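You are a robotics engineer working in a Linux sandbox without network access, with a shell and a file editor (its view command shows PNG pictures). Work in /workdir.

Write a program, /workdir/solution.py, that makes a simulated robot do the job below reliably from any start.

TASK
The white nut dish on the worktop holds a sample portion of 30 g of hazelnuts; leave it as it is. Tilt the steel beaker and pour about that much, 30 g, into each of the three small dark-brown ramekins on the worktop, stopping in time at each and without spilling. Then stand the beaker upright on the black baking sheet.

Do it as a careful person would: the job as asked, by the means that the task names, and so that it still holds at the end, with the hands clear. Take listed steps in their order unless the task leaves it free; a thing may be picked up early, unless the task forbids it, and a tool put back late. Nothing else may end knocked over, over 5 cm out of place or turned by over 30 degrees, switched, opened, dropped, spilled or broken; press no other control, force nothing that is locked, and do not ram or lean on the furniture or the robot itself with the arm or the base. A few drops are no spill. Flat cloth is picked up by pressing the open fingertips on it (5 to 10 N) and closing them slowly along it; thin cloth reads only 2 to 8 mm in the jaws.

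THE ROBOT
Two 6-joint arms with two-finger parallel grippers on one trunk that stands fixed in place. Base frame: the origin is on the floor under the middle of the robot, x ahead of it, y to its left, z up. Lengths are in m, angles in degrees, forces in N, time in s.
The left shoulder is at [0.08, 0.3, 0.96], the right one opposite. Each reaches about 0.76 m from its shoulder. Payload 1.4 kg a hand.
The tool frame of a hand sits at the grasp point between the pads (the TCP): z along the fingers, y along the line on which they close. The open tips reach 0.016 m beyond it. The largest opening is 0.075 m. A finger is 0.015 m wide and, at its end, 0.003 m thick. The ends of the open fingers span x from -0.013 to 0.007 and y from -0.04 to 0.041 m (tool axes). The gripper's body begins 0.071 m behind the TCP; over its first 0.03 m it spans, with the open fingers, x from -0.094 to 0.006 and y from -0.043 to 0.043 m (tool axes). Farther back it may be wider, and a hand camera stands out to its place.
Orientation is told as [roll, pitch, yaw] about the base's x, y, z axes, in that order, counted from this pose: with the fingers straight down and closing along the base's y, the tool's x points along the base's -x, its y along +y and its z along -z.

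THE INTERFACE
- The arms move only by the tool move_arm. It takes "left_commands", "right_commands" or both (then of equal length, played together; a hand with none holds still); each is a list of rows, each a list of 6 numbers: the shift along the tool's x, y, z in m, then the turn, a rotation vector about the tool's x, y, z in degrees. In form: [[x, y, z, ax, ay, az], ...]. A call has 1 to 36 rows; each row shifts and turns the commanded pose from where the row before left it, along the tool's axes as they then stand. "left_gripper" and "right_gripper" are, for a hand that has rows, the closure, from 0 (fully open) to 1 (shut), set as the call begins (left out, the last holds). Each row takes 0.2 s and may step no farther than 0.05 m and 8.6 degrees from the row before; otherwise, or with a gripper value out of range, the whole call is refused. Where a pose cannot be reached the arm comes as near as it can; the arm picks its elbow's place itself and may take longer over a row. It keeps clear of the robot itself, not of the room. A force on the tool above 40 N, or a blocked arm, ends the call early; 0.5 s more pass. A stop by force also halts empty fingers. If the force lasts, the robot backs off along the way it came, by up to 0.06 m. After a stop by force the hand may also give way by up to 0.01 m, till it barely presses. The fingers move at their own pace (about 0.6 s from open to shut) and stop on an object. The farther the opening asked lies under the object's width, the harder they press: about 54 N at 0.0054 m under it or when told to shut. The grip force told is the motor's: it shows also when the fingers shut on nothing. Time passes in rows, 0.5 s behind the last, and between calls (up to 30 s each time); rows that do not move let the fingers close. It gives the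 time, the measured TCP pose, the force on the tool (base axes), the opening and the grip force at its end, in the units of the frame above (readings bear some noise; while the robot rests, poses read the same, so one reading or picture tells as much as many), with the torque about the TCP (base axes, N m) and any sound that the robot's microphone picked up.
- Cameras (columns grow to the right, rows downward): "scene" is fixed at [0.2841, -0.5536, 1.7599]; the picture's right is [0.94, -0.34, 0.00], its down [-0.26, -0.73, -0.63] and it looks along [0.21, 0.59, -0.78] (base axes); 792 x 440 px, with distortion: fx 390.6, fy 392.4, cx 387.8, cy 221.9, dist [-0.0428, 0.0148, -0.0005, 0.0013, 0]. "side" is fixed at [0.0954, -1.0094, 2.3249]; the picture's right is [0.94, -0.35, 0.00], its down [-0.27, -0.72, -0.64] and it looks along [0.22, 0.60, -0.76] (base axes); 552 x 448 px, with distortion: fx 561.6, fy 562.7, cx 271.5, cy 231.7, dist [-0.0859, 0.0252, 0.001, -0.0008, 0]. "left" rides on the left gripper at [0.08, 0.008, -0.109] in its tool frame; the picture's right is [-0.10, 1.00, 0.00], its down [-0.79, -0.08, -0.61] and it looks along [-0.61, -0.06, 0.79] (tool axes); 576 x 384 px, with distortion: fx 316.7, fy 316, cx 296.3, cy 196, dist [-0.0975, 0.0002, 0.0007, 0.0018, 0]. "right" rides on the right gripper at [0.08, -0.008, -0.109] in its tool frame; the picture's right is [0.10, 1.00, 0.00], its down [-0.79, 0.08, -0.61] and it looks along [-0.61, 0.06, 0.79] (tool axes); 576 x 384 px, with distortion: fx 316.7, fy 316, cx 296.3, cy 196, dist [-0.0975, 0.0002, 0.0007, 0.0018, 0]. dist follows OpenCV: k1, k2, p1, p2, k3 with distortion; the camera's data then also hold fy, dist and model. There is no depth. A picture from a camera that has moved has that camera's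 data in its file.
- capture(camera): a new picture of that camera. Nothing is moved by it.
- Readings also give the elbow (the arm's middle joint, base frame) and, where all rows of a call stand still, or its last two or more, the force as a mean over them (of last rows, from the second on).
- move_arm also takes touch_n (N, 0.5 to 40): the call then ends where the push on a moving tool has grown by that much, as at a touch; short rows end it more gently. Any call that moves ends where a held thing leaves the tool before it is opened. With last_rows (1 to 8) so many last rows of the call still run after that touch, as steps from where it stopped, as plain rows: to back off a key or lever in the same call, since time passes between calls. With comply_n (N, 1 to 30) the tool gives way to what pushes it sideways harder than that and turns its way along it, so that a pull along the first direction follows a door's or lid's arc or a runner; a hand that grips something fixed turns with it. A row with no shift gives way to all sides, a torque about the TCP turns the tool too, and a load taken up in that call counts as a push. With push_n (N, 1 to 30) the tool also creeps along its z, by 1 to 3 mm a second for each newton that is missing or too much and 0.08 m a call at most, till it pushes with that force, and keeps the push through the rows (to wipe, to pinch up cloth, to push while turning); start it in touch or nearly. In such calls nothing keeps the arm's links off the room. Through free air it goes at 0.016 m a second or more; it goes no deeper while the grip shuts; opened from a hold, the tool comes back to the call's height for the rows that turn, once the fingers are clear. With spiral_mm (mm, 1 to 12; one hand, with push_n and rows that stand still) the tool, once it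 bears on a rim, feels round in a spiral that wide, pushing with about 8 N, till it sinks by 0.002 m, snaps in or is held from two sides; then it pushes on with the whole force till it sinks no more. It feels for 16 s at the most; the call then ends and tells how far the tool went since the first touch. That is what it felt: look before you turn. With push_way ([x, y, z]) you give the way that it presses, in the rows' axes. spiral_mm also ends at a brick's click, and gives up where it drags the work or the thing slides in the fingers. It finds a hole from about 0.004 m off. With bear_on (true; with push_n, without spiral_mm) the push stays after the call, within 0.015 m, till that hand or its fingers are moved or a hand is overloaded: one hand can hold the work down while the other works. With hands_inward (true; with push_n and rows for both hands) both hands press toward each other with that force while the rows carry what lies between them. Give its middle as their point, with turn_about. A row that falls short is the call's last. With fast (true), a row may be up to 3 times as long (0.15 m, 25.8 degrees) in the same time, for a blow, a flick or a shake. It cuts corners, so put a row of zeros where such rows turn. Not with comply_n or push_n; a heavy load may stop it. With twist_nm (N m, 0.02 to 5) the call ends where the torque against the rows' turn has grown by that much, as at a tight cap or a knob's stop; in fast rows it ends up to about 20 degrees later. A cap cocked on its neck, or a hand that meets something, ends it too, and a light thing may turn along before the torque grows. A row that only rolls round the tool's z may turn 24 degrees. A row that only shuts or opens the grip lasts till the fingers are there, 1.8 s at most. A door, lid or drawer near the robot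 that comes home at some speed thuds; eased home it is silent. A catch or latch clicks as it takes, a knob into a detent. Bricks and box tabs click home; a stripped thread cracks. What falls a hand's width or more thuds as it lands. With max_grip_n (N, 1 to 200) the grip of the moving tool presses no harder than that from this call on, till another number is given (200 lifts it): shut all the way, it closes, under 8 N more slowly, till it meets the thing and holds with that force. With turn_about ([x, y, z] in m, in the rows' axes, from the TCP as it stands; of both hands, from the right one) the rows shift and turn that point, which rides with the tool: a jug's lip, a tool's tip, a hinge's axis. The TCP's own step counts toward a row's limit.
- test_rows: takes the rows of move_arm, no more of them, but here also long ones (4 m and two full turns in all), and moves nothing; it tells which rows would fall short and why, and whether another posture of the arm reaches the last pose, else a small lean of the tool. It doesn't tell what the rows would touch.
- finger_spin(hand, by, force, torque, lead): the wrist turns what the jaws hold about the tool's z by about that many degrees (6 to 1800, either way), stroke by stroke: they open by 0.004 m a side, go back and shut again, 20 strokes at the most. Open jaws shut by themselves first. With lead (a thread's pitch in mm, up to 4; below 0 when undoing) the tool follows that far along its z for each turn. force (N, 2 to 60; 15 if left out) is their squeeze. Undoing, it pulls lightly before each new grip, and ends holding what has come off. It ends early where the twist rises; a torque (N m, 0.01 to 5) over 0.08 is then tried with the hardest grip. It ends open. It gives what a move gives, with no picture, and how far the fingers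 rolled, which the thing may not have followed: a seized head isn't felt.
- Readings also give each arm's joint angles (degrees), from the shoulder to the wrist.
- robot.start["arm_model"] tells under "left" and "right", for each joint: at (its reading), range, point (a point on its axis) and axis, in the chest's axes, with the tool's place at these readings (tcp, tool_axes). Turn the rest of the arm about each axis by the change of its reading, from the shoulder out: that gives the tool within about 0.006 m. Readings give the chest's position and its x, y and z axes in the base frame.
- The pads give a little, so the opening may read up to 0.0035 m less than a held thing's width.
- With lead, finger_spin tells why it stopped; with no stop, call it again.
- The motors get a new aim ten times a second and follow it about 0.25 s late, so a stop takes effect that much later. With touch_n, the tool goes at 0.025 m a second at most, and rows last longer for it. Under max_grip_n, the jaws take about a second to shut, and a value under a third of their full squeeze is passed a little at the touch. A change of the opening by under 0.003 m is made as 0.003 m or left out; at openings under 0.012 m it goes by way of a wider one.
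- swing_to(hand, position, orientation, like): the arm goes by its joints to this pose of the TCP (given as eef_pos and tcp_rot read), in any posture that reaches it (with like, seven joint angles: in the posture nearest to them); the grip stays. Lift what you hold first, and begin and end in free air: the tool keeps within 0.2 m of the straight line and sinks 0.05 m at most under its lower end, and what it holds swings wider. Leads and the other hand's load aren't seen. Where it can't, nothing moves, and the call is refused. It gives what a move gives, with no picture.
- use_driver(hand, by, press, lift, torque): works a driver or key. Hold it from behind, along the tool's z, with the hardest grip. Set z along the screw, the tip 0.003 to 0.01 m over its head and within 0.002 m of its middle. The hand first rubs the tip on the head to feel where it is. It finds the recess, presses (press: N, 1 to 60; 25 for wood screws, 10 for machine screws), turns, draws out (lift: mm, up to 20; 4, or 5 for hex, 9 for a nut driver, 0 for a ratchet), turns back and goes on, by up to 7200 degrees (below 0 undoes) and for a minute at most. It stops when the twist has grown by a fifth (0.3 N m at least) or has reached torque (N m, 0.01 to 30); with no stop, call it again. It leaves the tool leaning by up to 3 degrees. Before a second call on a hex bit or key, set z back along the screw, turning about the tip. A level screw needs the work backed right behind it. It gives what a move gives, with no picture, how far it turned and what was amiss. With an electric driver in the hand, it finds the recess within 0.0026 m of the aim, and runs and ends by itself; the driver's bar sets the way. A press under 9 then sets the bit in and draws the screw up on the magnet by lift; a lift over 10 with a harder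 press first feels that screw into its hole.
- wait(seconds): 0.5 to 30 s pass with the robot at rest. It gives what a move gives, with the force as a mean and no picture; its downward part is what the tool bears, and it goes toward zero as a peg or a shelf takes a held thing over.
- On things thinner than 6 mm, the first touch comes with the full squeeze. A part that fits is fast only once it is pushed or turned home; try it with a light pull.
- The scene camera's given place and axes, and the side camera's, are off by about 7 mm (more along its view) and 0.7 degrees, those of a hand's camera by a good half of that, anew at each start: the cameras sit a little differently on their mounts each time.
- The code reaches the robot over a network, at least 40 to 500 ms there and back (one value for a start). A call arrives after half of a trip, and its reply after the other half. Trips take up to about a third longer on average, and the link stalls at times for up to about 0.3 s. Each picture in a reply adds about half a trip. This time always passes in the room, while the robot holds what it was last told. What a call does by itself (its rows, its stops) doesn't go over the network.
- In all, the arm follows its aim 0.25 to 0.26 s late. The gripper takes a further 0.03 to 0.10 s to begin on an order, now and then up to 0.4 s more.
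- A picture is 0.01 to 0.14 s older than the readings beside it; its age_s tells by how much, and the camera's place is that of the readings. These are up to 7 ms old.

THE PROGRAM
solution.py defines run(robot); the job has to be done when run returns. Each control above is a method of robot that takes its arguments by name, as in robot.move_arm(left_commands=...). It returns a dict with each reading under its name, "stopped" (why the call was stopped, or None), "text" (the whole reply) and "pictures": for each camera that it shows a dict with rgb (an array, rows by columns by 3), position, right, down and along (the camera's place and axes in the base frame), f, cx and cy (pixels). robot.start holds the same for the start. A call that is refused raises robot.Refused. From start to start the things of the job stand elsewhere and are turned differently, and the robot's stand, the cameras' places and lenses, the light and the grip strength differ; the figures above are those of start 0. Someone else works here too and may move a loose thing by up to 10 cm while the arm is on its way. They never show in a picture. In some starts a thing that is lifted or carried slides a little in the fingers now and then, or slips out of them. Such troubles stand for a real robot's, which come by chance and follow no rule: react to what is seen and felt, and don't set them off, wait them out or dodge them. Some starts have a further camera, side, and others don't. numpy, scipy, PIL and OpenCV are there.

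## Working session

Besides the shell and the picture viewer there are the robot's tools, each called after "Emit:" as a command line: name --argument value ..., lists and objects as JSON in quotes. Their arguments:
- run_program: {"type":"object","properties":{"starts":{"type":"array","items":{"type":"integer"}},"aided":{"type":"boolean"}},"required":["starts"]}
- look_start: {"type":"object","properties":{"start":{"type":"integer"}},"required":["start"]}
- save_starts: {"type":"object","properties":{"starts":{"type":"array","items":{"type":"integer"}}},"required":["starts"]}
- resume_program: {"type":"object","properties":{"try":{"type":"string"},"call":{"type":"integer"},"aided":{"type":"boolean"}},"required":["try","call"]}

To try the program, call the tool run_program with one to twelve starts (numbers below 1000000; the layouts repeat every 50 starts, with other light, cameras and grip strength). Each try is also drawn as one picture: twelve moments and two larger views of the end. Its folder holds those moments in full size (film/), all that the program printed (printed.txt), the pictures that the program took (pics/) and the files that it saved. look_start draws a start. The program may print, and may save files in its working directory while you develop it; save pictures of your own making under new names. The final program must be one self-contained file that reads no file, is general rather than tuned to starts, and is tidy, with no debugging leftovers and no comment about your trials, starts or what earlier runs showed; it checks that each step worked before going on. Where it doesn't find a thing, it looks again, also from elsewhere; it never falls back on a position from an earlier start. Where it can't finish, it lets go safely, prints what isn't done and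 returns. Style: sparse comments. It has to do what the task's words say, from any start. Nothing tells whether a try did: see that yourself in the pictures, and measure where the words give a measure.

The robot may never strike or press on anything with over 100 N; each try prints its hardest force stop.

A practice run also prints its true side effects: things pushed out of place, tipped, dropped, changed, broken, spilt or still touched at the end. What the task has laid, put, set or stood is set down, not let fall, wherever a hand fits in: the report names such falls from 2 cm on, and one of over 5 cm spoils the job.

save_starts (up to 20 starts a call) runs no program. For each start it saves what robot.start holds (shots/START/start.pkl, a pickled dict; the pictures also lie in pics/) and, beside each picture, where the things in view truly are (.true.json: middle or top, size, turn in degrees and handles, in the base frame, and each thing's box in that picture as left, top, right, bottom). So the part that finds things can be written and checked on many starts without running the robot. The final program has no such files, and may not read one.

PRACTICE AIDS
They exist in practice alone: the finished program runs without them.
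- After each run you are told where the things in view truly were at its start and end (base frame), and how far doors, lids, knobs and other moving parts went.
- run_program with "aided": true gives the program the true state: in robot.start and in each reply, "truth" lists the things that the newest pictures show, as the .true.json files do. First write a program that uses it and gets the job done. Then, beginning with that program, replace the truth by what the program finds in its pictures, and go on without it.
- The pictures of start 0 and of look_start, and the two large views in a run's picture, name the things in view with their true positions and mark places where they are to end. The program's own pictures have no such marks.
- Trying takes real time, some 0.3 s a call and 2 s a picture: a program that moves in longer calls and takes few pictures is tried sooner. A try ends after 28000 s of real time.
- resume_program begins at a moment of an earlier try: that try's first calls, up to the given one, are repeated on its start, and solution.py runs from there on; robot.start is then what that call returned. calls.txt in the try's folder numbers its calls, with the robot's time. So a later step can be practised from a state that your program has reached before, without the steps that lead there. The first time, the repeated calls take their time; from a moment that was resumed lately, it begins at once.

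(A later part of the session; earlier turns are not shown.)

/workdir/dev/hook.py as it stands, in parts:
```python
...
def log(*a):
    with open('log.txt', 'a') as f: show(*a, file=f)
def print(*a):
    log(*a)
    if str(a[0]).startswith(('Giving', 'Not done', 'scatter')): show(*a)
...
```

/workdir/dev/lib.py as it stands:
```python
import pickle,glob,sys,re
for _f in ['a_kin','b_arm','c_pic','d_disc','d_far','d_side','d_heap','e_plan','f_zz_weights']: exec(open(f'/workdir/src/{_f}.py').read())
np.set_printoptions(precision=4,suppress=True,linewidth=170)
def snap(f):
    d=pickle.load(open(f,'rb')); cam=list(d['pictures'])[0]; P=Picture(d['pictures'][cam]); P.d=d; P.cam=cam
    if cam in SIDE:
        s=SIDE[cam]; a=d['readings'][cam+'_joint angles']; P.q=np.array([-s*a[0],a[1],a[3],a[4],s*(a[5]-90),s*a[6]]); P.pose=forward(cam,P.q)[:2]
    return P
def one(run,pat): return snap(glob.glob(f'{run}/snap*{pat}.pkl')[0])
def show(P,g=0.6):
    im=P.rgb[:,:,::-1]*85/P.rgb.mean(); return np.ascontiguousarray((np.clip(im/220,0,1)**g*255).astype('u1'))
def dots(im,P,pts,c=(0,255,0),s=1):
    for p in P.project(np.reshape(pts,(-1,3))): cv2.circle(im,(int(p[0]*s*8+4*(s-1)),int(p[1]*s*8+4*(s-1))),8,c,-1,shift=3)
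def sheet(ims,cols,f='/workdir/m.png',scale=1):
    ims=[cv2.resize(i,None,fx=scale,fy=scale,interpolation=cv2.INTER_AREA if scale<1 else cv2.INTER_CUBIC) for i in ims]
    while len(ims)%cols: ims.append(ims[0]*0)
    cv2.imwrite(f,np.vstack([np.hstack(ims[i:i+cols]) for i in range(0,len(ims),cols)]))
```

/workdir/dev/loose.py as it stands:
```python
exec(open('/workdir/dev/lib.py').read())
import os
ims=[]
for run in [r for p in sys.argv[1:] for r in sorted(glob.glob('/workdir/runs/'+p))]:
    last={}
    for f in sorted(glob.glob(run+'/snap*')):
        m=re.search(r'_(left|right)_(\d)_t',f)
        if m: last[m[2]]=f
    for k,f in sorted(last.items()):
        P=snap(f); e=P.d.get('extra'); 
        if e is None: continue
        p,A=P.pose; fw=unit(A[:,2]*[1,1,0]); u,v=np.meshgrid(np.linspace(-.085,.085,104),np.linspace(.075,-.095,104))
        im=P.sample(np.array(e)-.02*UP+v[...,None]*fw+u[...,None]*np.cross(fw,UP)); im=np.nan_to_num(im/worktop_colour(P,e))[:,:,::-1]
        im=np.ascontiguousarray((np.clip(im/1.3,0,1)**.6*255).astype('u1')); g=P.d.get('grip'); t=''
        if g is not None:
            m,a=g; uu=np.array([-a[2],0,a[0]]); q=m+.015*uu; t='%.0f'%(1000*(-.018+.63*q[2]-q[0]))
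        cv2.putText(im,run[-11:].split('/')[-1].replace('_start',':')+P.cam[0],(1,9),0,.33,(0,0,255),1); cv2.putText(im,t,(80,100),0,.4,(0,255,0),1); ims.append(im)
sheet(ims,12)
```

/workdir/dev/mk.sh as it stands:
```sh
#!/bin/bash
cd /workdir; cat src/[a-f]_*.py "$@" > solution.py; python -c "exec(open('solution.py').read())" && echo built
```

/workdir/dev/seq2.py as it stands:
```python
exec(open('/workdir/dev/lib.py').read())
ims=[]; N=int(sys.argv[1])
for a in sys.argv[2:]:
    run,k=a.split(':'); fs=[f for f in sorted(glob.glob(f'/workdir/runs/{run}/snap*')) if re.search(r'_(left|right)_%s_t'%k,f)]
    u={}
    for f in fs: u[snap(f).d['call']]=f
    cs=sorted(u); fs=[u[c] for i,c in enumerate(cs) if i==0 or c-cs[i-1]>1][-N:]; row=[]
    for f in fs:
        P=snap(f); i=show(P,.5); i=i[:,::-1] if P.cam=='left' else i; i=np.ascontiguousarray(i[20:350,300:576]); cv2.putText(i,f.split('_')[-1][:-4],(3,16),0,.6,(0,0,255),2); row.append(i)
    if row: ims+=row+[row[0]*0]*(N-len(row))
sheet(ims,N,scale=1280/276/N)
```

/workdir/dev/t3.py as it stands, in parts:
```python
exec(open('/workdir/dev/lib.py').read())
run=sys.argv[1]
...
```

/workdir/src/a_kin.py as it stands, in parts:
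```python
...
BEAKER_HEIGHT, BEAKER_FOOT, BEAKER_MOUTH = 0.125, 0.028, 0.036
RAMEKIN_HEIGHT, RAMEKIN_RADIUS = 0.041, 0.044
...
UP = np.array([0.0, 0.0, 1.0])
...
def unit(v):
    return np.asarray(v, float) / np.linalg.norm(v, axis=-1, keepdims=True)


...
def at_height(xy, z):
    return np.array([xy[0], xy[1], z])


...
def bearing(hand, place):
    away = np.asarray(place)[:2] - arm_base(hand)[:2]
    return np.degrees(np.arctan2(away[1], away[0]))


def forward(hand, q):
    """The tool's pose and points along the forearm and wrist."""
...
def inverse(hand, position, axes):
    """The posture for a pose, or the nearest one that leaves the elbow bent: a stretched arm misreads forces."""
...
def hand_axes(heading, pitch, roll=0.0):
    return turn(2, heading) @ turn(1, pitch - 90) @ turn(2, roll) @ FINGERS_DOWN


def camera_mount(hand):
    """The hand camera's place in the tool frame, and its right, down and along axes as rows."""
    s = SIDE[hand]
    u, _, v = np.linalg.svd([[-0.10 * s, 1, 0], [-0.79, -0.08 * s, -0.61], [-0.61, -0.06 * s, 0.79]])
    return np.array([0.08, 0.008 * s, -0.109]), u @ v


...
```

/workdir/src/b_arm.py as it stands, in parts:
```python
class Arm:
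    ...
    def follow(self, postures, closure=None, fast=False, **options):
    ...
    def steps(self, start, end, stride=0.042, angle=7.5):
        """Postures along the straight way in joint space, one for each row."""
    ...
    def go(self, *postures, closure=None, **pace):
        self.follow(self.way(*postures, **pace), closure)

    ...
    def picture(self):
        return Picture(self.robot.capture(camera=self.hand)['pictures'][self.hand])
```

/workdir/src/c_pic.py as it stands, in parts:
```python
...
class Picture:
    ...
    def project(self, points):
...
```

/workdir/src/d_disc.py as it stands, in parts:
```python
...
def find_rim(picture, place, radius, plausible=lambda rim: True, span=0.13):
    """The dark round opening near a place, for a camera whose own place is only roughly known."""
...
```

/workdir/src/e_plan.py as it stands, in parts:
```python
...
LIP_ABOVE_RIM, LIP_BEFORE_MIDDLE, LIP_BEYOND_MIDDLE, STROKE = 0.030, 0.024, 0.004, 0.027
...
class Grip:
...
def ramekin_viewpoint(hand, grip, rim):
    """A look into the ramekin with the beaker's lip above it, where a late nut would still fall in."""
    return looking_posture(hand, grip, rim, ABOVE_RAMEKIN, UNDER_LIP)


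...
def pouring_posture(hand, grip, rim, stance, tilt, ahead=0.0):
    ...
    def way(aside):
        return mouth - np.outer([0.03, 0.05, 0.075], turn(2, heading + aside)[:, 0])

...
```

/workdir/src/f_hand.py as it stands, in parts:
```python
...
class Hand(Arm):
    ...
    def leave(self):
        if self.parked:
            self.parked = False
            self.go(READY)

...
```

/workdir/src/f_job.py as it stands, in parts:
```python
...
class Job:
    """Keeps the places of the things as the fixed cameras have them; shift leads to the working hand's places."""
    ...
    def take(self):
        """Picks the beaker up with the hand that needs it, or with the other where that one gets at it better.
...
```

Emit:
run_program --starts '[54,60,56,80]' --aided true

```text
start 54: the program ran to its end; ended at 494 s after 246 calls; force stops 0; side effects: none; picture: runs/031_start54/film.png
truly, at the start (base frame, m): steel beaker middle [0.675, -0.162, 0.983], turned 36.0 degrees; ramekin middle [0.427, -0.043, 0.941], turned -33.0 degrees; ramekin middle [0.476, 0.164, 0.941], turned -169.0 degrees; ramekin middle [0.619, 0.039, 0.941], turned 24.0 degrees; small baking sheet middle [0.463, -0.284, 0.929], turned 110.0 degrees; bowl cupboard drawer middle [0.599, 0.25, 0.792], slid to 0.0 (shut 0.0, open 0.41); front right hob knob middle [0.391, 0.66, 0.805], turned to -0.0 degrees (shut 0.0, open 240.0)
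truly, at the end (base frame, m): steel beaker middle [0.466, -0.3, 0.987], turned 76.0 degrees; ramekin middle [0.427, -0.043, 0.941], turned -33.0 degrees; ramekin middle [0.476, 0.164, 0.941], turned -169.0 degrees; ramekin middle [0.619, 0.039, 0.941], turned 24.0 degrees; small baking sheet middle [0.467, -0.287, 0.929], turned 108.0 degrees; front right hob knob middle [0.391, 0.66, 0.805], turned to -0.0 degrees (shut 0.0, open 240.0); bowl cupboard drawer middle [0.599, 0.25, 0.792], slid to 0.0 (shut 0.0, open 0.41); food box cupboard drawer middle [0.6, -0.265, 0.793], slid to 0.0 (shut 0.0, open 0.41)
truly, parts that move: bowl cupboard drawer slides from 0 (shut) to 410 (open) mm: 0 at the start, 0 to 0 on the way, 0 at the end; front right hob knob turns from 0 (shut) to 240 (open) degrees: -0 at the start, -0 to -0 on the way, -0 at the end; food box cupboard drawer slides from 0 (shut) to 410 (open) mm: 0 at the start, 0 to 0 on the way, 0 at the end; switch turns from 0 (shut) to 14 (open) degrees: 0 at the start, 0 to 0 on the way, 0 at the end; lid turns from 0 (shut) to 82 (open) degrees: -0 at the start, -0 to -0 on the way, -0 at the end; lid turns from 0 (shut) to 82 (open) degrees: -0 at the start, -0 to -0 on the way, -0 at the end
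R R 2:13 R 2:38 1:35 R R 1:37 0:39 c246 t494 real 1821

start 60: the program ran to its end; ended at 189 s after 100 calls; force stops 0; side effects: spilled 14 ml or g; something was spilt; picture: runs/031_start60/film.png
truly, at the start (base frame, m): steel beaker middle [0.578, -0.124, 0.983], turned 78.0 degrees; ramekin middle [0.436, 0.014, 0.941], turned 96.0 degrees; ramekin middle [0.446, 0.249, 0.941], turned -140.0 degrees; ramekin middle [0.57, 0.05, 0.941], turned 49.0 degrees; small baking sheet middle [0.395, -0.311, 0.929], turned 85.0 degrees; bowl cupboard drawer middle [0.549, 0.25, 0.792], slid to 0.0 (shut 0.0, open 0.41); food box cupboard drawer middle [0.55, -0.265, 0.793], slid to 0.0 (shut 0.0, open 0.41)
truly, at the end (base frame, m): steel beaker middle [0.407, -0.308, 0.987], turned 66.0 degrees; ramekin middle [0.436, 0.014, 0.941], turned 96.0 degrees; ramekin middle [0.446, 0.249, 0.941], turned -140.0 degrees; ramekin middle [0.57, 0.05, 0.941], turned 49.0 degrees; small baking sheet middle [0.395, -0.311, 0.929], turned 85.0 degrees; bowl cupboard drawer middle [0.549, 0.25, 0.792], slid to 0.0 (shut 0.0, open 0.41); food box cupboard drawer middle [0.55, -0.265, 0.793], slid to 0.0 (shut 0.0, open 0.41)
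truly, parts that move: bowl cupboard drawer slides from 0 (shut) to 410 (open) mm: 0 at the start, 0 to 0 on the way, 0 at the end; food box cupboard drawer slides from 0 (shut) to 410 (open) mm: 0 at the start, 0 to 0 on the way, 0 at the end; back right hob knob turns from 0 (shut) to 240 (open) degrees: -0 at the start, -0 to -0 on the way, -0 at the end; switch turns from 0 (shut) to 14 (open) degrees: 0 at the start, 0 to 0 on the way, 0 at the end; lid turns from 0 (shut) to 82 (open) degrees: -0 at the start, -0 to -0 on the way, -0 at the end
R 1:37 2:41 0:40 c100 t188 real 730

start 56: the program ran to its end; ended at 318 s after 162 calls; force stops 0; side effects: none; picture: runs/031_start56/film.png
truly, at the start (base frame, m): steel beaker middle [0.609, -0.034, 0.983], turned -12.0 degrees; ramekin middle [0.464, 0.008, 0.941], turned 52.0 degrees; ramekin middle [0.427, 0.244, 0.941], turned 16.0 degrees; ramekin middle [0.631, 0.121, 0.941], turned -6.0 degrees; small baking sheet middle [0.466, -0.279, 0.929], turned 0.0 degrees; bowl cupboard drawer middle [0.599, 0.25, 0.792], slid to 0.0 (shut 0.0, open 0.41); front right hob knob middle [0.391, 0.66, 0.805], turned to -0.0 degrees (shut 0.0, open 240.0)
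truly, at the end (base frame, m): steel beaker middle [0.471, -0.278, 0.987], turned -21.0 degrees; ramekin middle [0.464, 0.008, 0.941], turned 52.0 degrees; ramekin middle [0.427, 0.244, 0.941], turned 16.0 degrees; ramekin middle [0.631, 0.121, 0.941], turned -6.0 degrees; small baking sheet middle [0.466, -0.279, 0.929], turned 0.0 degrees; food box cupboard drawer middle [0.6, -0.265, 0.793], slid to 0.0 (shut 0.0, open 0.41); bowl cupboard drawer middle [0.599, 0.25, 0.792], slid to 0.0 (shut 0.0, open 0.41)
truly, parts that move: bowl cupboard drawer slides from 0 (shut) to 410 (open) mm: 0 at the start, 0 to 0 on the way, 0 at the end; front right hob knob turns from 0 (shut) to 240 (open) degrees: -0 at the start, -0 to -0 on the way, -0 at the end; food box cupboard drawer slides from 0 (shut) to 410 (open) mm: 0 at the start, 0 to 0 on the way, 0 at the end; switch turns from 0 (shut) to 14 (open) degrees: 0 at the start, 0 to 0 on the way, 0 at the end; lid turns from 0 (shut) to 82 (open) degrees: -0 at the start, -0 to -0 on the way, -0 at the end
R 0:38 1:38 L 2:41 R c162 t318 real 1205

start 80: the program ran to its end; ended at 516 s after 286 calls; force stops 0; side effects: none; picture: runs/031_start80/film.png
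truly, at the start (base frame, m): steel beaker middle [0.723, -0.094, 0.983], turned -24.0 degrees; ramekin middle [0.492, 0.006, 0.941], turned -154.0 degrees; ramekin middle [0.533, 0.161, 0.941], turned -98.0 degrees; ramekin middle [0.653, 0.09, 0.941], turned -179.0 degrees; small baking sheet middle [0.646, -0.305, 0.93], turned -172.0 degrees; bowl cupboard drawer middle [0.649, 0.3, 0.792], slid to 0.0 (shut 0.0, open 0.41); food box cupboard drawer middle [0.65, -0.215, 0.793], slid to 0.0 (shut 0.0, open 0.41)
truly, at the end (base frame, m): steel beaker middle [0.66, -0.297, 0.988], turned -24.0 degrees; ramekin middle [0.492, 0.006, 0.941], turned -154.0 degrees; ramekin middle [0.533, 0.161, 0.941], turned -98.0 degrees; ramekin middle [0.652, 0.088, 0.941], turned -179.0 degrees; small baking sheet middle [0.646, -0.305, 0.93], turned -172.0 degrees
truly, parts that move: bowl cupboard drawer slides from 0 (shut) to 410 (open) mm: 0 at the start, 0 to 0 on the way, 0 at the end; food box cupboard drawer slides from 0 (shut) to 410 (open) mm: 0 at the start, 0 to 0 on the way, 0 at the end; switch turns from 0 (shut) to 14 (open) degrees: 0 at the start, 0 to 0 on the way, 0 at the end; lid turns from 0 (shut) to 82 (open) degrees: -0 at the start, -0 to -0 on the way, -0 at the end
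R 1:36 0:3 L 0:37 L 2:34 R L 2:37 R c286 t516 real 1970
```

```bash
cd /workdir; for r in runs/031_start*; do echo $r; grep -v "^far" $r/log.txt | cut -c1-260; done; python dev/loose.py '031_*'
```

```text
runs/031_start54
grasp right c16 [686,-171,1025] [-5,6,1] stretch -0.30 rise -0.020 o66.1 d55 sw0 oh14 ahead 7
lift c18 load 0.28 o66.1 d58 sw-4 oh20
   !! 19 stopped in row 7 (right hand): the held thing left the tool; the commanded pose is now the measured one
Looking again: the right arm was stopped: stopped in row 7 (right hand): the held thing left the tool; the commanded pose is now the measured one.
grasp right c38 [688,-165,1025] [-5,4,0] stretch -0.30 rise -0.020 o65.1 d50 sw-0 oh9 ahead 5
lift c40 load 0.27 o64.8 d53 sw-5 oh16
fill 2 r c65 :1 84:1 86:1 88:1 90:4 7 6 92:6 94:8 12 12 95.5:13 o59.2 d78 sw4 oh26 (15, 23)
put right c74 [692,-75,1025] [5,2,3] o59.2 d78 sw4 oh26
grasp right c92 [706,-78,1025] [1,4,4] stretch -0.30 rise -0.016 o62.3 d52 sw-0 oh11 ahead 6
lift c94 load 0.31 o62.3 d51 sw-6 oh12
fill 2 r c120 :12 85.6:13 87.1:13 88.6:13 90.1:12 91.6:12 93.1:12 94.6:13 96.1:14 97.6:23 32 38 o61.2 d55 sw-5 oh14 (15, 23)
fill 1 r c146 :0 96.6:9 10 98.1:14 12 99.6:18 19 100.6:24 25 101.6:33 35 o59.2 d79 sw8 oh17 (15, 23)
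put right c155 [561,-105,1029] [4,3,-1] o59.2 d79 sw8 oh17
grasp right c168 [579,-108,1024] [-8,4,-1] stretch -0.30 rise -0.023 o61.6 d52 sw-0 oh10 ahead 5
lift c170 load 0.24 o65.1 d20 sw-20 oh1
put right c179 [571,-104,1022] [6,6,18] o65.1 d20 sw-20 oh1
grasp right c194 [577,-105,1024] [2,5,3] stretch -0.30 rise -0.017 o61.9 d53 sw0 oh11 ahead 5
lift c196 load 0.26 o61.9 d54 sw-3 oh13
fill 1 r c205 :36 88.1:37 o61.6 d51 sw-6 oh7 (15, 23)
fill 0 r c232 :0 88.1:0 90.1:1 92.1:1 94.1:0 96.1:0 98.1:4 16 23 31 33 99.1:39 o61.2 d56 sw-6 oh12 (15, 23)
put right c243 [459,-300,1028] [6,-8,-1] o61.2 d56 sw-5 oh12
Estimated portions: 39 g, 37 g, 38 g
runs/031_start56
grasp right c15 [621,-21,1043] [-6,-9,8] stretch -0.30 rise 0.006 o65.2 d51 sw-0 oh10 ahead 5
lift c17 load 0.35 o65.2 d55 sw-3 oh15
fill 0 r c53 :1 84:0 86:0 88:0 90:0 92:1 94:2 96:12 15 17 97.5:20 20 98.5:31 31 99.5:34 38 o62.4 d55 sw-5 oh19 (15, 23)
fill 1 r c73 :0 98.5:1 100.5:8 16 19 20 101.5:27 28 102.5:38 o62.4 d56 sw-5 oh20 (15, 23)
put right c82 [525,-105,1051] [5,10,-1] o62.4 d56 sw-5 oh20
grasp left c97 [523,-113,1036] [11,14,10] stretch -0.30 rise 0.001 o67.2 d53 sw0 oh10 ahead 4
lift c99 load 0.25 o67.2 d54 sw-3 oh10
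fill 2 l c122 :0 92.7:0 94.7:0 96.7:1 98.7:6 14 16 100.2:24 34 41 o61.6 d59 sw-0 oh12 (15, 23)
put left c131 [565,-90,1046] [-1,8,-1] o61.6 d59 sw-0 oh12
grasp right c146 [571,-73,1042] [-6,-10,8] stretch -0.30 rise 0.005 o62.4 d53 sw0 oh11 ahead 6
lift c148 load 0.19 o62.4 d54 sw-2 oh13
put right c159 [472,-279,1050] [7,4,5] o62.0 d58 sw-1 oh15
Estimated portions: 38 g, 38 g, 41 g
runs/031_start60
grasp right c18 [582,-111,1037] [3,-13,16] stretch -0.30 rise 0.008 o62.4 d53 sw0 oh12 ahead 6
lift c20 load 0.26 o62.4 d52 sw-2 oh9
fill 1 r c45 :0 84:1 86:1 88:2 90:6 13 13 91.5:16 17 92.5:26 37 o62.1 d52 sw-4 oh9 (15, 23)
fill 2 r c66 :0 91.5:6 9 13 15 93:15 94.5:16 96:19 26 41 o62.1 d51 sw-5 oh9 (15, 23)
fill 0 r c84 :0 95:1 97:2 99:18 30 36 40 o62.1 d53 sw-4 oh10 (15, 23)
put right c95 [404,-299,1053] [4,-9,3] o62.1 d50 sw-3 oh8
Estimated portions: 40 g, 37 g, 41 g
runs/031_start80
grasp right c17 [734,-80,1045] [-2,-11,9] stretch -0.30 rise 0.009 o67.7 d54 sw-0 oh13 ahead 6
lift c19 load 0.25 o67.0 d54 sw-3 oh13
fill 1 r c59 :0 84:0 86:0 88:0 90:0 92:0 94:8 12 13 95.5:16 18 21 22 96.5:21 97.5:29 31 34 36 o61.7 d59 sw4 oh18 (15, 23)
fill 0 r c70 :0 96.5:2 2 98.5:2 100.5:3 o59.7 d77 sw14 oh29 (15, 23)
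put right c80 [513,-150,1054] [3,7,-4] o59.7 d77 sw14 oh29
grasp left c93 [516,-156,1036] [1,7,7] stretch -0.30 rise -0.003 o62.4 d53 sw0 oh10 ahead 5
lift c95 load 0.30 o62.4 d55 sw-4 oh15
fill 0 l c128 :4 84:5 86:5 88:4 90:4 92:4 94:4 96:6 98:15 15 99.5:25 28 36 37 o60.7 d69 sw1 oh25 (15, 23)
put left c137 [513,-150,1042] [7,-9,1] o60.7 d69 sw1 oh25
grasp left c150 [520,-163,1037] [2,8,6] stretch -0.30 rise -0.002 o62.0 d55 sw0 oh13 ahead 5
lift c152 load 0.19 o62.0 d56 sw-3 oh17
fill 2 l c187 :0 92.5:0 94.5:0 96.5:0 98.5:4 7 11 13 14 100:16 101.5:19 21 102.5:27 35 34 o59.7 d77 sw4 oh27 (15, 23)
put left c196 [513,-150,1043] [6,-10,3] o59.7 d77 sw4 oh27
grasp right c214 [526,-144,1042] [-5,-11,8] stretch -0.30 rise 0.006 o63.0 d52 sw-0 oh10 ahead 4
lift c216 load 0.20 o63.0 d52 sw-2 oh11
put right c225 [514,-135,1051] [1,6,1] o63.0 d52 sw-2 oh11
grasp left c240 [517,-141,1035] [1,5,9] stretch -0.30 rise -0.001 o62.7 d54 sw0 oh13 ahead 7
lift c242 load 0.18 o62.7 d55 sw-3 oh16
fill 2 l c247 :37 o62.0 d57 sw-4 oh18 (15, 23)
put left c256 [513,-150,1044] [2,-7,-1] o62.0 d57 sw-4 oh18
grasp right c270 [520,-142,1042] [-5,-11,8] stretch -0.30 rise 0.006 o63.0 d51 sw-0 oh9 ahead 4
lift c272 load 0.22 o63.0 d48 sw1 oh4
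put right c283 [666,-301,1051] [1,3,6] o63.0 d49 sw0 oh8
Estimated portions: 37 g, 36 g, 37 g
```

View /workdir/m.png

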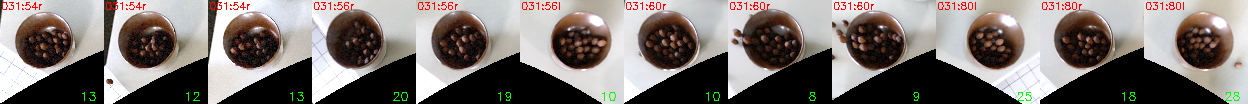

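```bash
cd /workdir && python dev/seq2.py 10 031_start60:1 031_start60:2 031_start60:0; cat runs/031_start60/printed.txt | tail -5
```

```text
R 1:37 2:41 0:40 c100 t188 real 730
```

View /workdir/m.png

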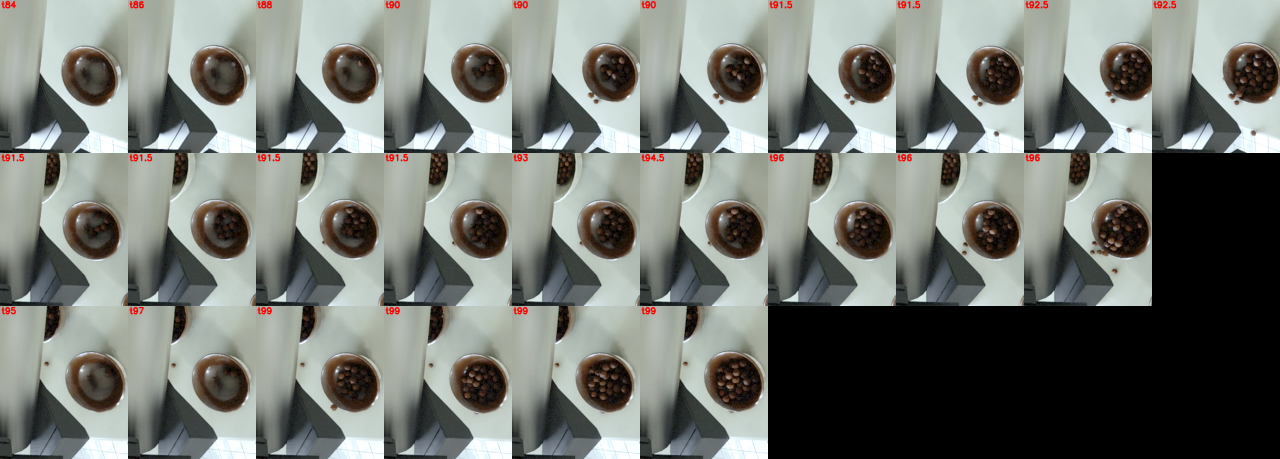

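```bash
cd /workdir && cat > dev/w4.py <<'E'
ENOUGH = 40
MAXCALLS = 110
_fill = Job.fill
def fill(self, hand, k):
    if not getattr(self, 'watching', 0):
        self.watching = 1; L = self.left; L.leave()
        t = at_height(self.ramekins[k] + self.shift, 1.03); eye, cam = camera_mount('left')
        R = hand_axes(bearing('left', t), 62); q = inverse('left', t - R @ (eye + .33 * unit(np.array([0, -.2, 1]) @ cam)), R)
        log('watch', q.round(), forward('left', q)[0]); L.go(q); hand.other = L
    _fill(self, hand, k)
    raise SystemExit
Job.fill = fill
def step(self):
    hand = self.holder
    if hand is None: return self.take()
    try: self.fill(hand, int(np.argmax(self.ramekins[:, 0])))
    except SystemExit: self.on_sheet = True
Job.step = step
def shake(self, rim, stance, tilt):
    def at(back, ahead=0.0):
        return pouring_posture(self.hand, self.grip, rim + 0.0004 * back * UP, stance, tilt - back, ahead)
    rows = self.way(at(16)) + [at(7), at(0), at(2, STROKE), at(14), at(18)]
    self.follow(rows, fast=True); self.robot.tag = 'low%g' % tilt; self.other.picture()
    rows = [at(22)]
    viewpoint = ramekin_viewpoint(self.hand, self.grip, rim)
    rows += self.steps(rows[-1], viewpoint, 0.032)
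    self.follow(rows[:-1] + [rows[-2] + share * (viewpoint - rows[-2]) for share in (0.6, 0.9, 1)], fast=True); self.robot.tag = 'high%g' % tilt; self.other.picture()
Hand.shake = shake
FIRST_TILT = 88.0
E
dev/mk.sh dev/hook.py dev/w1.py dev/w4.py && python -u dev/smoke.py 031_start60 60 | tail -5; cat /tmp/smoke/log.txt
```

```text
built
smoke: enough
far c4 [[433,22],[440,255],[564,56]] [577,-116] [390,-315]
grasp right c19 [582,-111,1037] [2,-7,16] stretch -0.30 rise 0.008 o63.5 d53 sw-0 oh8 ahead 2
lift c21 load 0.05 o63.5 d46 sw-7 oh4
watch [-24.  27.  34.  92.  -0.  -1.] [0.421  0.1368 1.136 ]
Looking again: a ramekin is not where it was seen.
far c38 [[446,13],[458,250],[580,51]] [577,-116] [390,-315]
Looking again: a ramekin is not where it was seen.
far c51 [[446,13],[458,250],[580,51]] [577,-116] [390,-315]
Looking again: a ramekin is not where it was seen.
```

```bash
cd /workdir && sed -i 's/eye + .33 \* unit(np.array(\[0, -.2, 1\])/eye + .33 * unit(np.array([0, -.28, 1])/; s/bearing(.left., t), 62)/bearing("left", t), 44)/' dev/w4.py && dev/mk.sh dev/hook.py dev/w1.py dev/w4.py && python -u dev/smoke.py 031_start60 40 | tail -5; grep watch /tmp/smoke/log.txt
```

```text
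built
smoke: enough
watch [-24.   0.  77.  56.  -1.  -1.] [0.4155 0.1372 1.1357]
```

Emit:
run_program --starts '[60]' --aided true

```text
start 60: the program ran to its end; ended at 112 s after 92 calls; force stops 0; side effects: steel beaker tipped; steel beaker is still touched; picture: runs/032_start60/film.png
truly, at the start (base frame, m): steel beaker middle [0.578, -0.124, 0.983], turned 78.0 degrees; ramekin middle [0.436, 0.014, 0.941], turned 96.0 degrees; ramekin middle [0.446, 0.249, 0.941], turned -140.0 degrees; ramekin middle [0.57, 0.05, 0.941], turned 49.0 degrees; small baking sheet middle [0.395, -0.311, 0.929], turned 85.0 degrees; bowl cupboard drawer middle [0.549, 0.25, 0.792], slid to 0.0 (shut 0.0, open 0.41); food box cupboard drawer middle [0.55, -0.265, 0.793], slid to 0.0 (shut 0.0, open 0.41)
truly, at the end (base frame, m): steel beaker middle [0.595, 0.026, 1.085], turned 138.0 degrees; ramekin middle [0.436, 0.014, 0.941], turned 96.0 degrees; ramekin middle [0.446, 0.249, 0.941], turned -140.0 degrees; ramekin middle [0.57, 0.05, 0.941], turned 49.0 degrees; small baking sheet middle [0.395, -0.311, 0.929], turned 85.0 degrees; nut dish middle [0.71, 0.08, 0.943], turned 0.0 degrees; tomato middle [0.873, -0.047, 0.944], turned 0.0 degrees; switch middle [0.897, 0.16, 0.954], turned to 0.0 degrees (shut 0.0, open 14.0); lid middle [0.877, 0.26, 1.138], turned to -0.0 degrees (shut 0.0, open 82.0); glass kettle middle [0.881, 0.235, 1.039], turned -78.0 degrees; bowl cupboard drawer middle [0.549, 0.25, 0.792], slid to 0.0 (shut 0.0, open 0.41); kettle base middle [0.875, 0.265, 0.929], turned -78.0 degrees; kettle base cord middle [0.977, 0.048, 0.959]; kettle base plug middle [1.012, -0.03, 1.125], turned -90.0 degrees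; food box cupboard drawer middle [0.55, -0.265, 0.793], slid to 0.0 (shut 0.0, open 0.41); sticky note middle [0.59, -0.035, 1.505], turned -90.0 degrees
truly, parts that move: bowl cupboard drawer slides from 0 (shut) to 410 (open) mm: 0 at the start, 0 to 0 on the way, 0 at the end; food box cupboard drawer slides from 0 (shut) to 410 (open) mm: 0 at the start, 0 to 0 on the way, 0 at the end; back right hob knob turns from 0 (shut) to 240 (open) degrees: -0 at the start, -0 to -0 on the way, -0 at the end; switch turns from 0 (shut) to 14 (open) degrees: 0 at the start, 0 to 0 on the way, 0 at the end; lid turns from 0 (shut) to 82 (open) degrees: -0 at the start, -0 to -0 on the way, -0 at the end
Not done: 2 of the ramekins lack their portion.
R c92 t112 real 366
```

```bash
cd /workdir && cat runs/032_start60/log.txt; python - <<'E'
exec(open('/workdir/dev/lib.py').read())
fs=sorted(glob.glob('runs/032_start60/snap*left_*')); print(len(fs))
ims=[]
for f in fs[-20:]:
    P=snap(f); i=show(P,.5)[::-1,::-1][40:384,130:430].copy(); cv2.putText(i,f.split('_')[-1][:-4],(3,16),0,.6,(0,0,255),2); ims.append(i)
sheet(ims,7,scale=.75)
E
```

```text
far c4 [[433,22],[440,255],[564,56]] [577,-116] [390,-315]
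grasp right c17 [582,-111,1037] [3,-14,16] stretch -0.30 rise 0.008 o62.1 d55 sw0 oh12 ahead 5
lift c19 load 0.26 o62.1 d55 sw-2 oh10
watch [-24.   0.  77.  56.  -1.  -1.] [0.4155 0.1374 1.1357]
Estimated portions: 0 g, 0 g, 49 g
Not done: 2 of the ramekins lack their portion.
26
```

View /workdir/m.png

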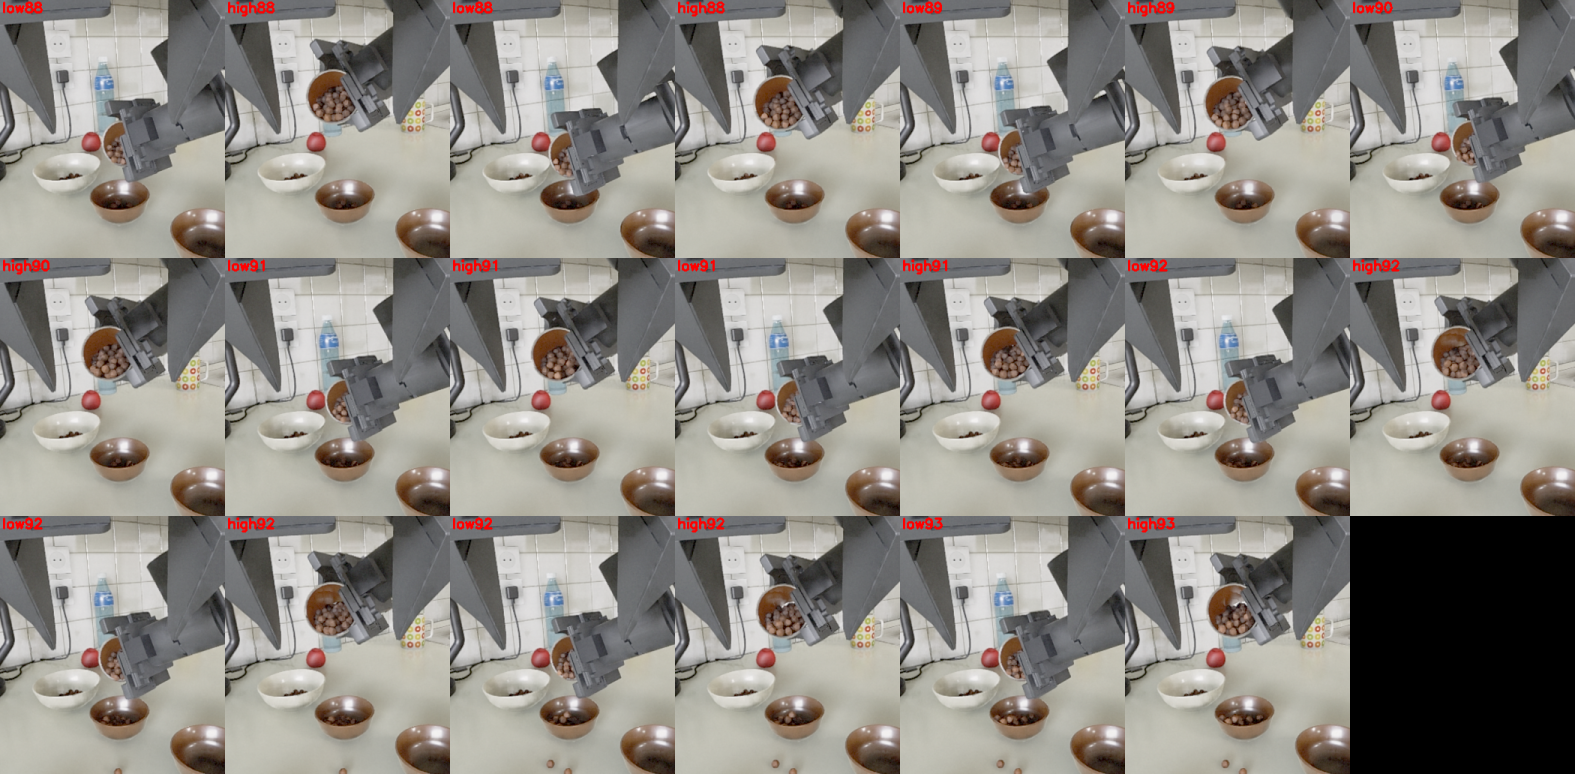

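```bash
cd /workdir && python - <<'E'
exec(open('/workdir/dev/lib.py').read())
fs=sorted(glob.glob('runs/032_start60/snap*left_*'))
ims=[]
for f in [fs[-6],fs[-5],fs[-4],fs[-3],fs[-14],fs[-13]]:
    P=snap(f); i=show(P,.5)[::-1,::-1][90:384,210:390].copy(); cv2.putText(i,f.split('_')[-1][:-4],(3,16),0,.5,(0,0,255),1); ims.append(i)
sheet(ims[:4],4,scale=2.2)
E
```

```text
(no output)
```

View /workdir/m.png

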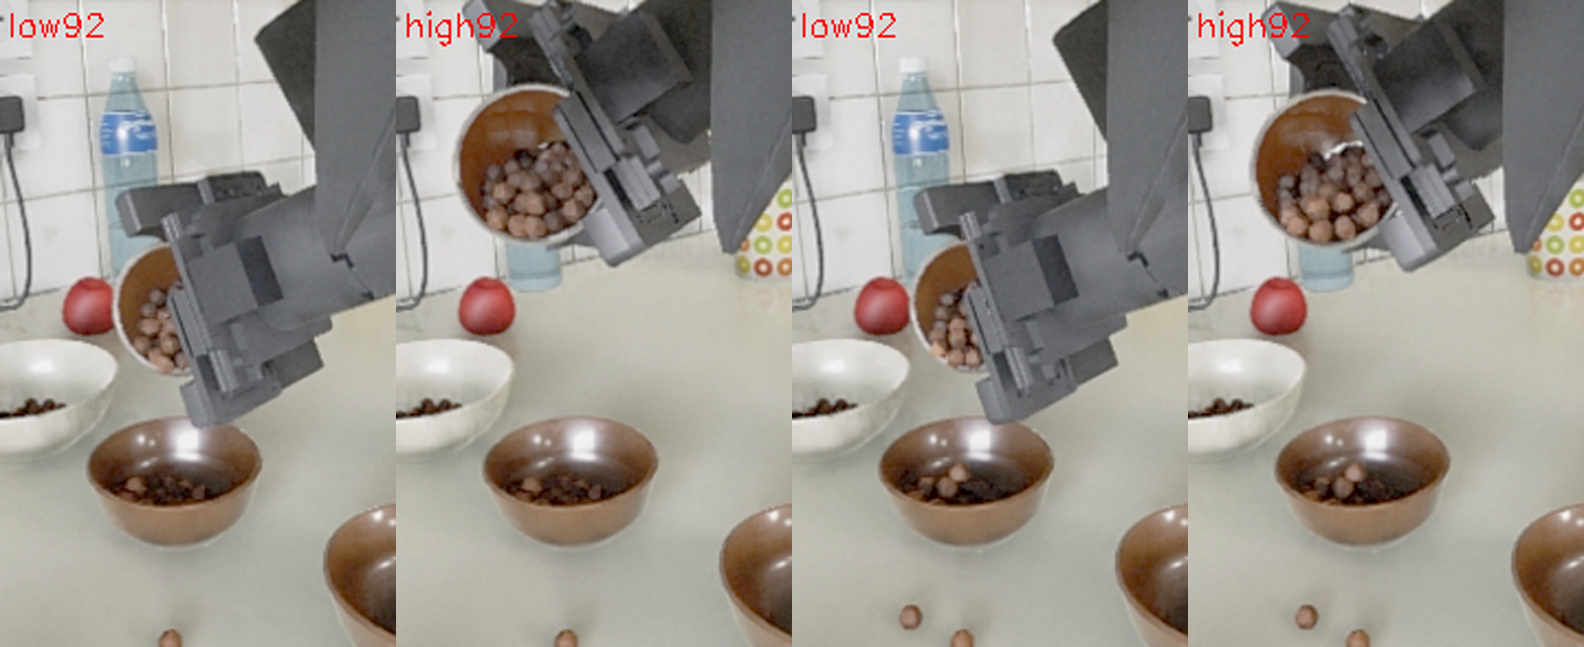

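```bash
cd /workdir && python - <<'E'
exec(open('/workdir/dev/lib.py').read())
fs=sorted(glob.glob('runs/032_start60/snap*'))
ims=[]
for k in range(len(fs)-13,len(fs)):
    P=snap(fs[k])
    if P.cam!='left': continue
    R=[snap(f) for f in fs[:k] if '_right_' in f][-1]
    rr=find_rim(R,np.array([.575,.06,.97]),RAMEKIN_RADIUS).place; rl=find_rim(P,np.array([.57,.05,.961]),RAMEKIN_RADIUS)
    a=P.d['readings']['right_joint angles']; q=np.array([a[0],a[1],a[3],a[4],-(a[5]-90),-a[6]]); p,A,_=forward('right',q); m,ax=P.d['grip']; ax=A@ax; m=p+A@m
    way=unit(ax*[1,1,0]); F=np.array([way,np.cross(UP,way),UP]); lip=m-BEAKER_MOUTH*unit(UP-ax[2]*ax)
    print(fs[k][-14:],'lip',(1000*F@(lip-rr)).round(),'tilt',np.degrees(np.arccos(ax[2])).round(1),'way',way.round(2),rr,rl and rl.place, 'eye',(1000*F@(P.eye-rr)).round())
    d=(rl.place if rl else np.array([.57,.05,.961]))-rr
    e1=unit(np.cross(ax,UP)); e2=np.cross(ax,e1); t=np.linspace(0,6.28,30)[:,None]
    i=cv2.resize(show(P,.5),None,fx=2,fy=2,interpolation=cv2.INTER_CUBIC); dots(i,P,m+d+BEAKER_MOUTH*(np.cos(t)*e1+np.sin(t)*e2),s=2); dots(i,P,rr+d+.044*np.c_[np.cos(t),np.sin(t),0*t],(0,0,255),2)
    ims.append(i[::-1,::-1][180:768,420:780].copy())
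sheet(ims[:4],4)
E
```

```text
left_low92.pkl lip [-27.  -6.  37.] tilt 74.9 way [-0.53  0.85  0.  ] [0.5677 0.0589 0.9661] [ 0.6531 -0.0019  0.925 ] eye [264. 154. 188.]
eft_high92.pkl lip [ 22.   1. 118.] tilt 76.2 way [-0.74  0.68  0.  ] [0.5677 0.0589 0.9661] [ 0.6525 -0.0015  0.9254] eye [295.  78. 188.]
left_low92.pkl lip [-29.  -6.  36.] tilt 75.1 way [-0.53  0.85  0.  ] [0.5683 0.0586 0.9658] [ 0.6531 -0.0022  0.9251] eye [263. 155. 188.]
eft_high92.pkl lip [ 20.   2. 114.] tilt 76.6 way [-0.74  0.68  0.  ] [0.5683 0.0586 0.9658] [ 0.6539 -0.003   0.9246] eye [295.  79. 188.]
left_low93.pkl lip [-26.  -5.  37.] tilt 76.0 way [-0.54  0.84  0.  ] [0.5679 0.059  0.966 ] [ 0.6545 -0.0028  0.9239] eye [265. 152. 188.]
eft_high93.pkl lip [ 20.   3. 115.] tilt 76.5 way [-0.73  0.68  0.  ] [0.5679 0.059  0.966 ] [ 0.651  -0.0008  0.9264] eye [295.  79. 188.]
```

View /workdir/m.png

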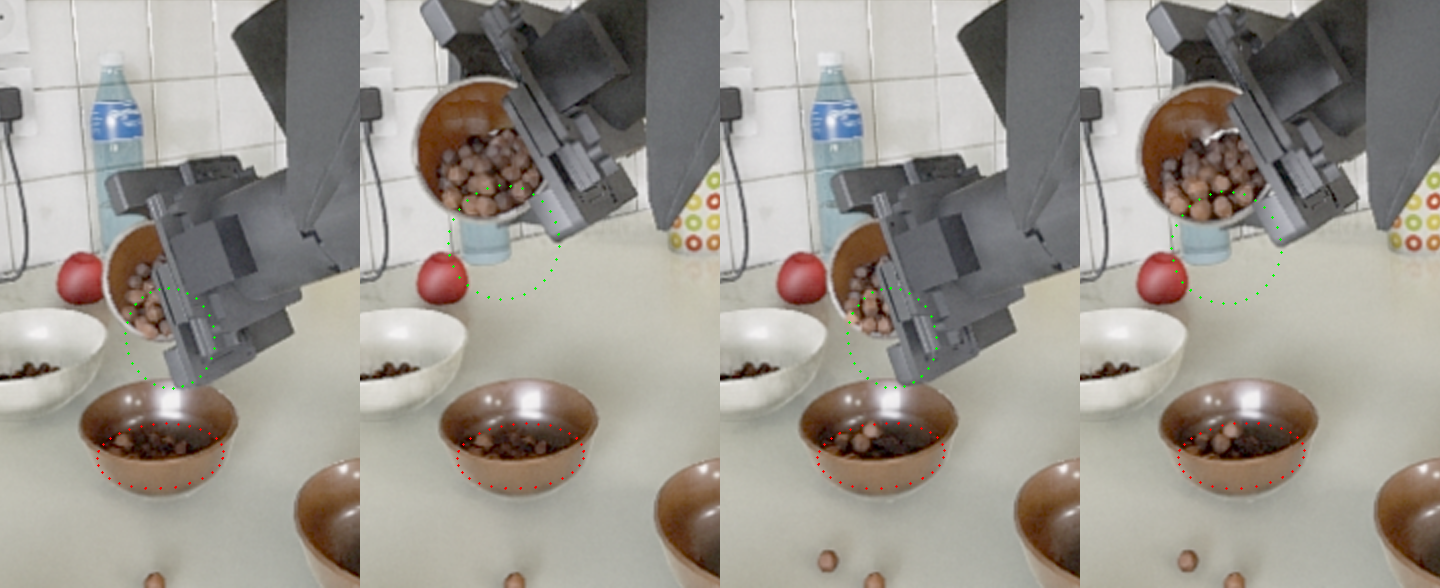

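```bash
cd /workdir && python - <<'E'
exec(open('/workdir/dev/lib.py').read())
fs=sorted(glob.glob('runs/032_start60/snap*'))
ims=[]; t=np.linspace(0,6.28,200)[:,None]; ring=.044*np.c_[np.cos(t),np.sin(t),0*t]
def pan(P,pts):
    p=P.project(pts); return np.c_[(575.5-p[:,0])*2-420,(383.5-p[:,1])*2-180]
for k in range(len(fs)-13,len(fs)):
    P=snap(fs[k])
    if P.cam!='left': continue
    R=[snap(f) for f in fs[:k] if '_right_' in f][-1]
    rr=find_rim(R,np.array([.575,.06,.97]),RAMEKIN_RADIUS).place
    a=P.d['readings']['right_joint angles']; q=np.array([a[0],a[1],a[3],a[4],-(a[5]-90),-a[6]]); p,A,_=forward('right',q); m,ax=P.d['grip']; ax=A@ax; m=p+A@m
    def res(d):
        u=pan(P,rr+d+ring); return [u[:,0].min()-80,u[:,0].max()-238,u[:,1].min()-379]
    d=least_squares(res,np.zeros(3),x_scale=.01,diff_step=None).x; print(d)
    e1=unit(np.cross(ax,UP)); e2=np.cross(ax,e1)
    i=cv2.resize(show(P,.5),None,fx=2,fy=2,interpolation=cv2.INTER_CUBIC); dots(i,P,(m+d+BEAKER_MOUTH*(np.cos(t)*e1+np.sin(t)*e2))[::6],s=2); dots(i,P,(rr+d+ring)[::6],(0,0,255),2)
    ims.append(i[::-1,::-1][180:768,420:780].copy())
sheet(ims[:4],4)
E
```

```text
[ 0.0193 -0.024   0.0274]
[ 0.0192 -0.024   0.0274]
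[ 0.0187 -0.0235  0.0276]
[ 0.0187 -0.0237  0.0275]
[ 0.0189 -0.0241  0.0273]
[ 0.019  -0.024   0.0273]
```

View /workdir/m.png

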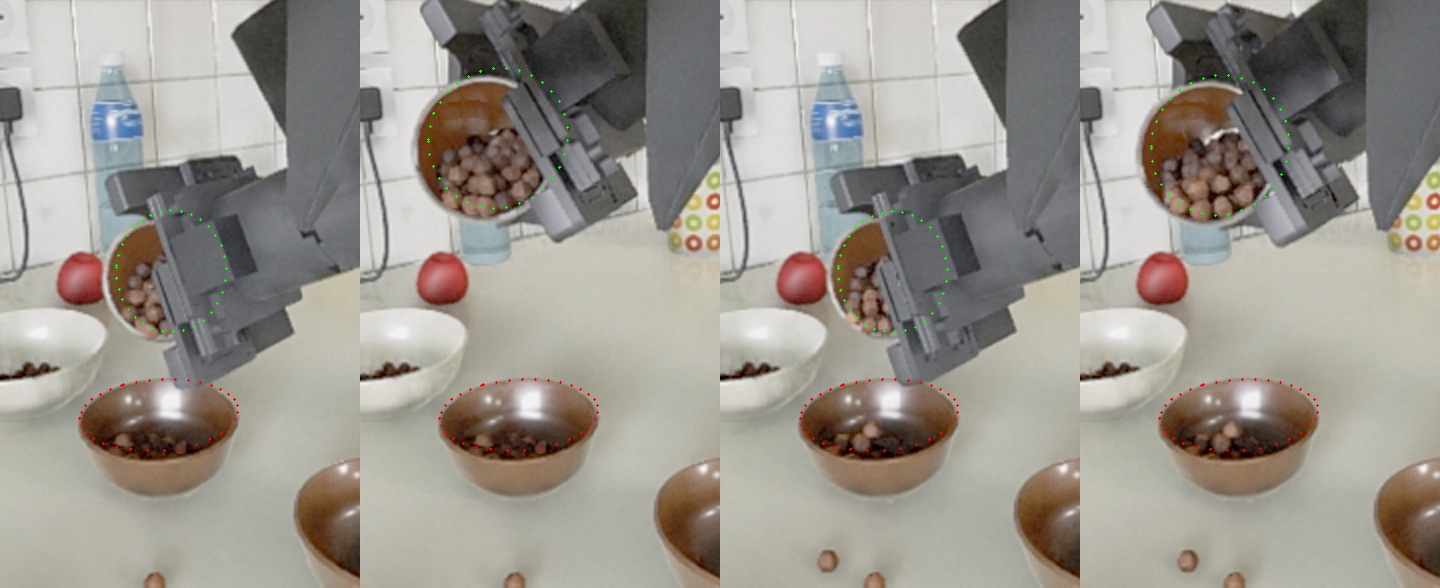

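```bash
which gcc cc g++ clang tcc rustc go as ld; python -c "import numba" ; python -c "import mujoco"; python -m pip list 2>/dev/null | head -40; cat /workdir/learn/dose.py | head -30
```

```text
import sys; sys.path.insert(0,'/workdir/learn')
from ev import *
nets=[load('/workdir/learn/b.pkl'),load('/workdir/learn/a.pkl')]
for pat in sys.argv[1:]:
    D=[]
    for k,V in R.items():
        if not k.startswith(pat) or not V or k=='017_start4': continue
        c=np.mean([cnt(n,V) for n in nets],0)/.85; s=''
        for i,v in enumerate(V):
            if '_t' in v['tag']: D.append(c[i]-c[i-1]); s+=' %s:%.0f'%(v['tag'][3:].replace('.0',''),c[i])
            elif s and s[-1]!='|': s+='|'
        if len(sys.argv)==2: print(k[4:],s)
    D=np.array(D); print(pat,len(D),np.histogram(D,[-9,1.5,4,6,8,10,12,15,20,50])[0])which: no gcc in (/usr/local/sbin:/usr/local/bin:/usr/sbin:/usr/bin:/sbin:/bin)
which: no cc in (/usr/local/sbin:/usr/local/bin:/usr/sbin:/usr/bin:/sbin:/bin)
which: no g++ in (/usr/local/sbin:/usr/local/bin:/usr/sbin:/usr/bin:/sbin:/bin)
which: no clang in (/usr/local/sbin:/usr/local/bin:/usr/sbin:/usr/bin:/sbin:/bin)
which: no tcc in (/usr/local/sbin:/usr/local/bin:/usr/sbin:/usr/bin:/sbin:/bin)
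which: no rustc in (/usr/local/sbin:/usr/local/bin:/usr/sbin:/usr/bin:/sbin:/bin)
which: no go in (/usr/local/sbin:/usr/local/bin:/usr/sbin:/usr/bin:/sbin:/bin)
which: no as in (/usr/local/sbin:/usr/local/bin:/usr/sbin:/usr/bin:/sbin:/bin)
which: no ld in (/usr/local/sbin:/usr/local/bin:/usr/sbin:/usr/bin:/sbin:/bin)
Traceback (most recent call last):
  File "<string>", line 1, in <module>
    import numba
ModuleNotFoundError: No module named 'numba'
```

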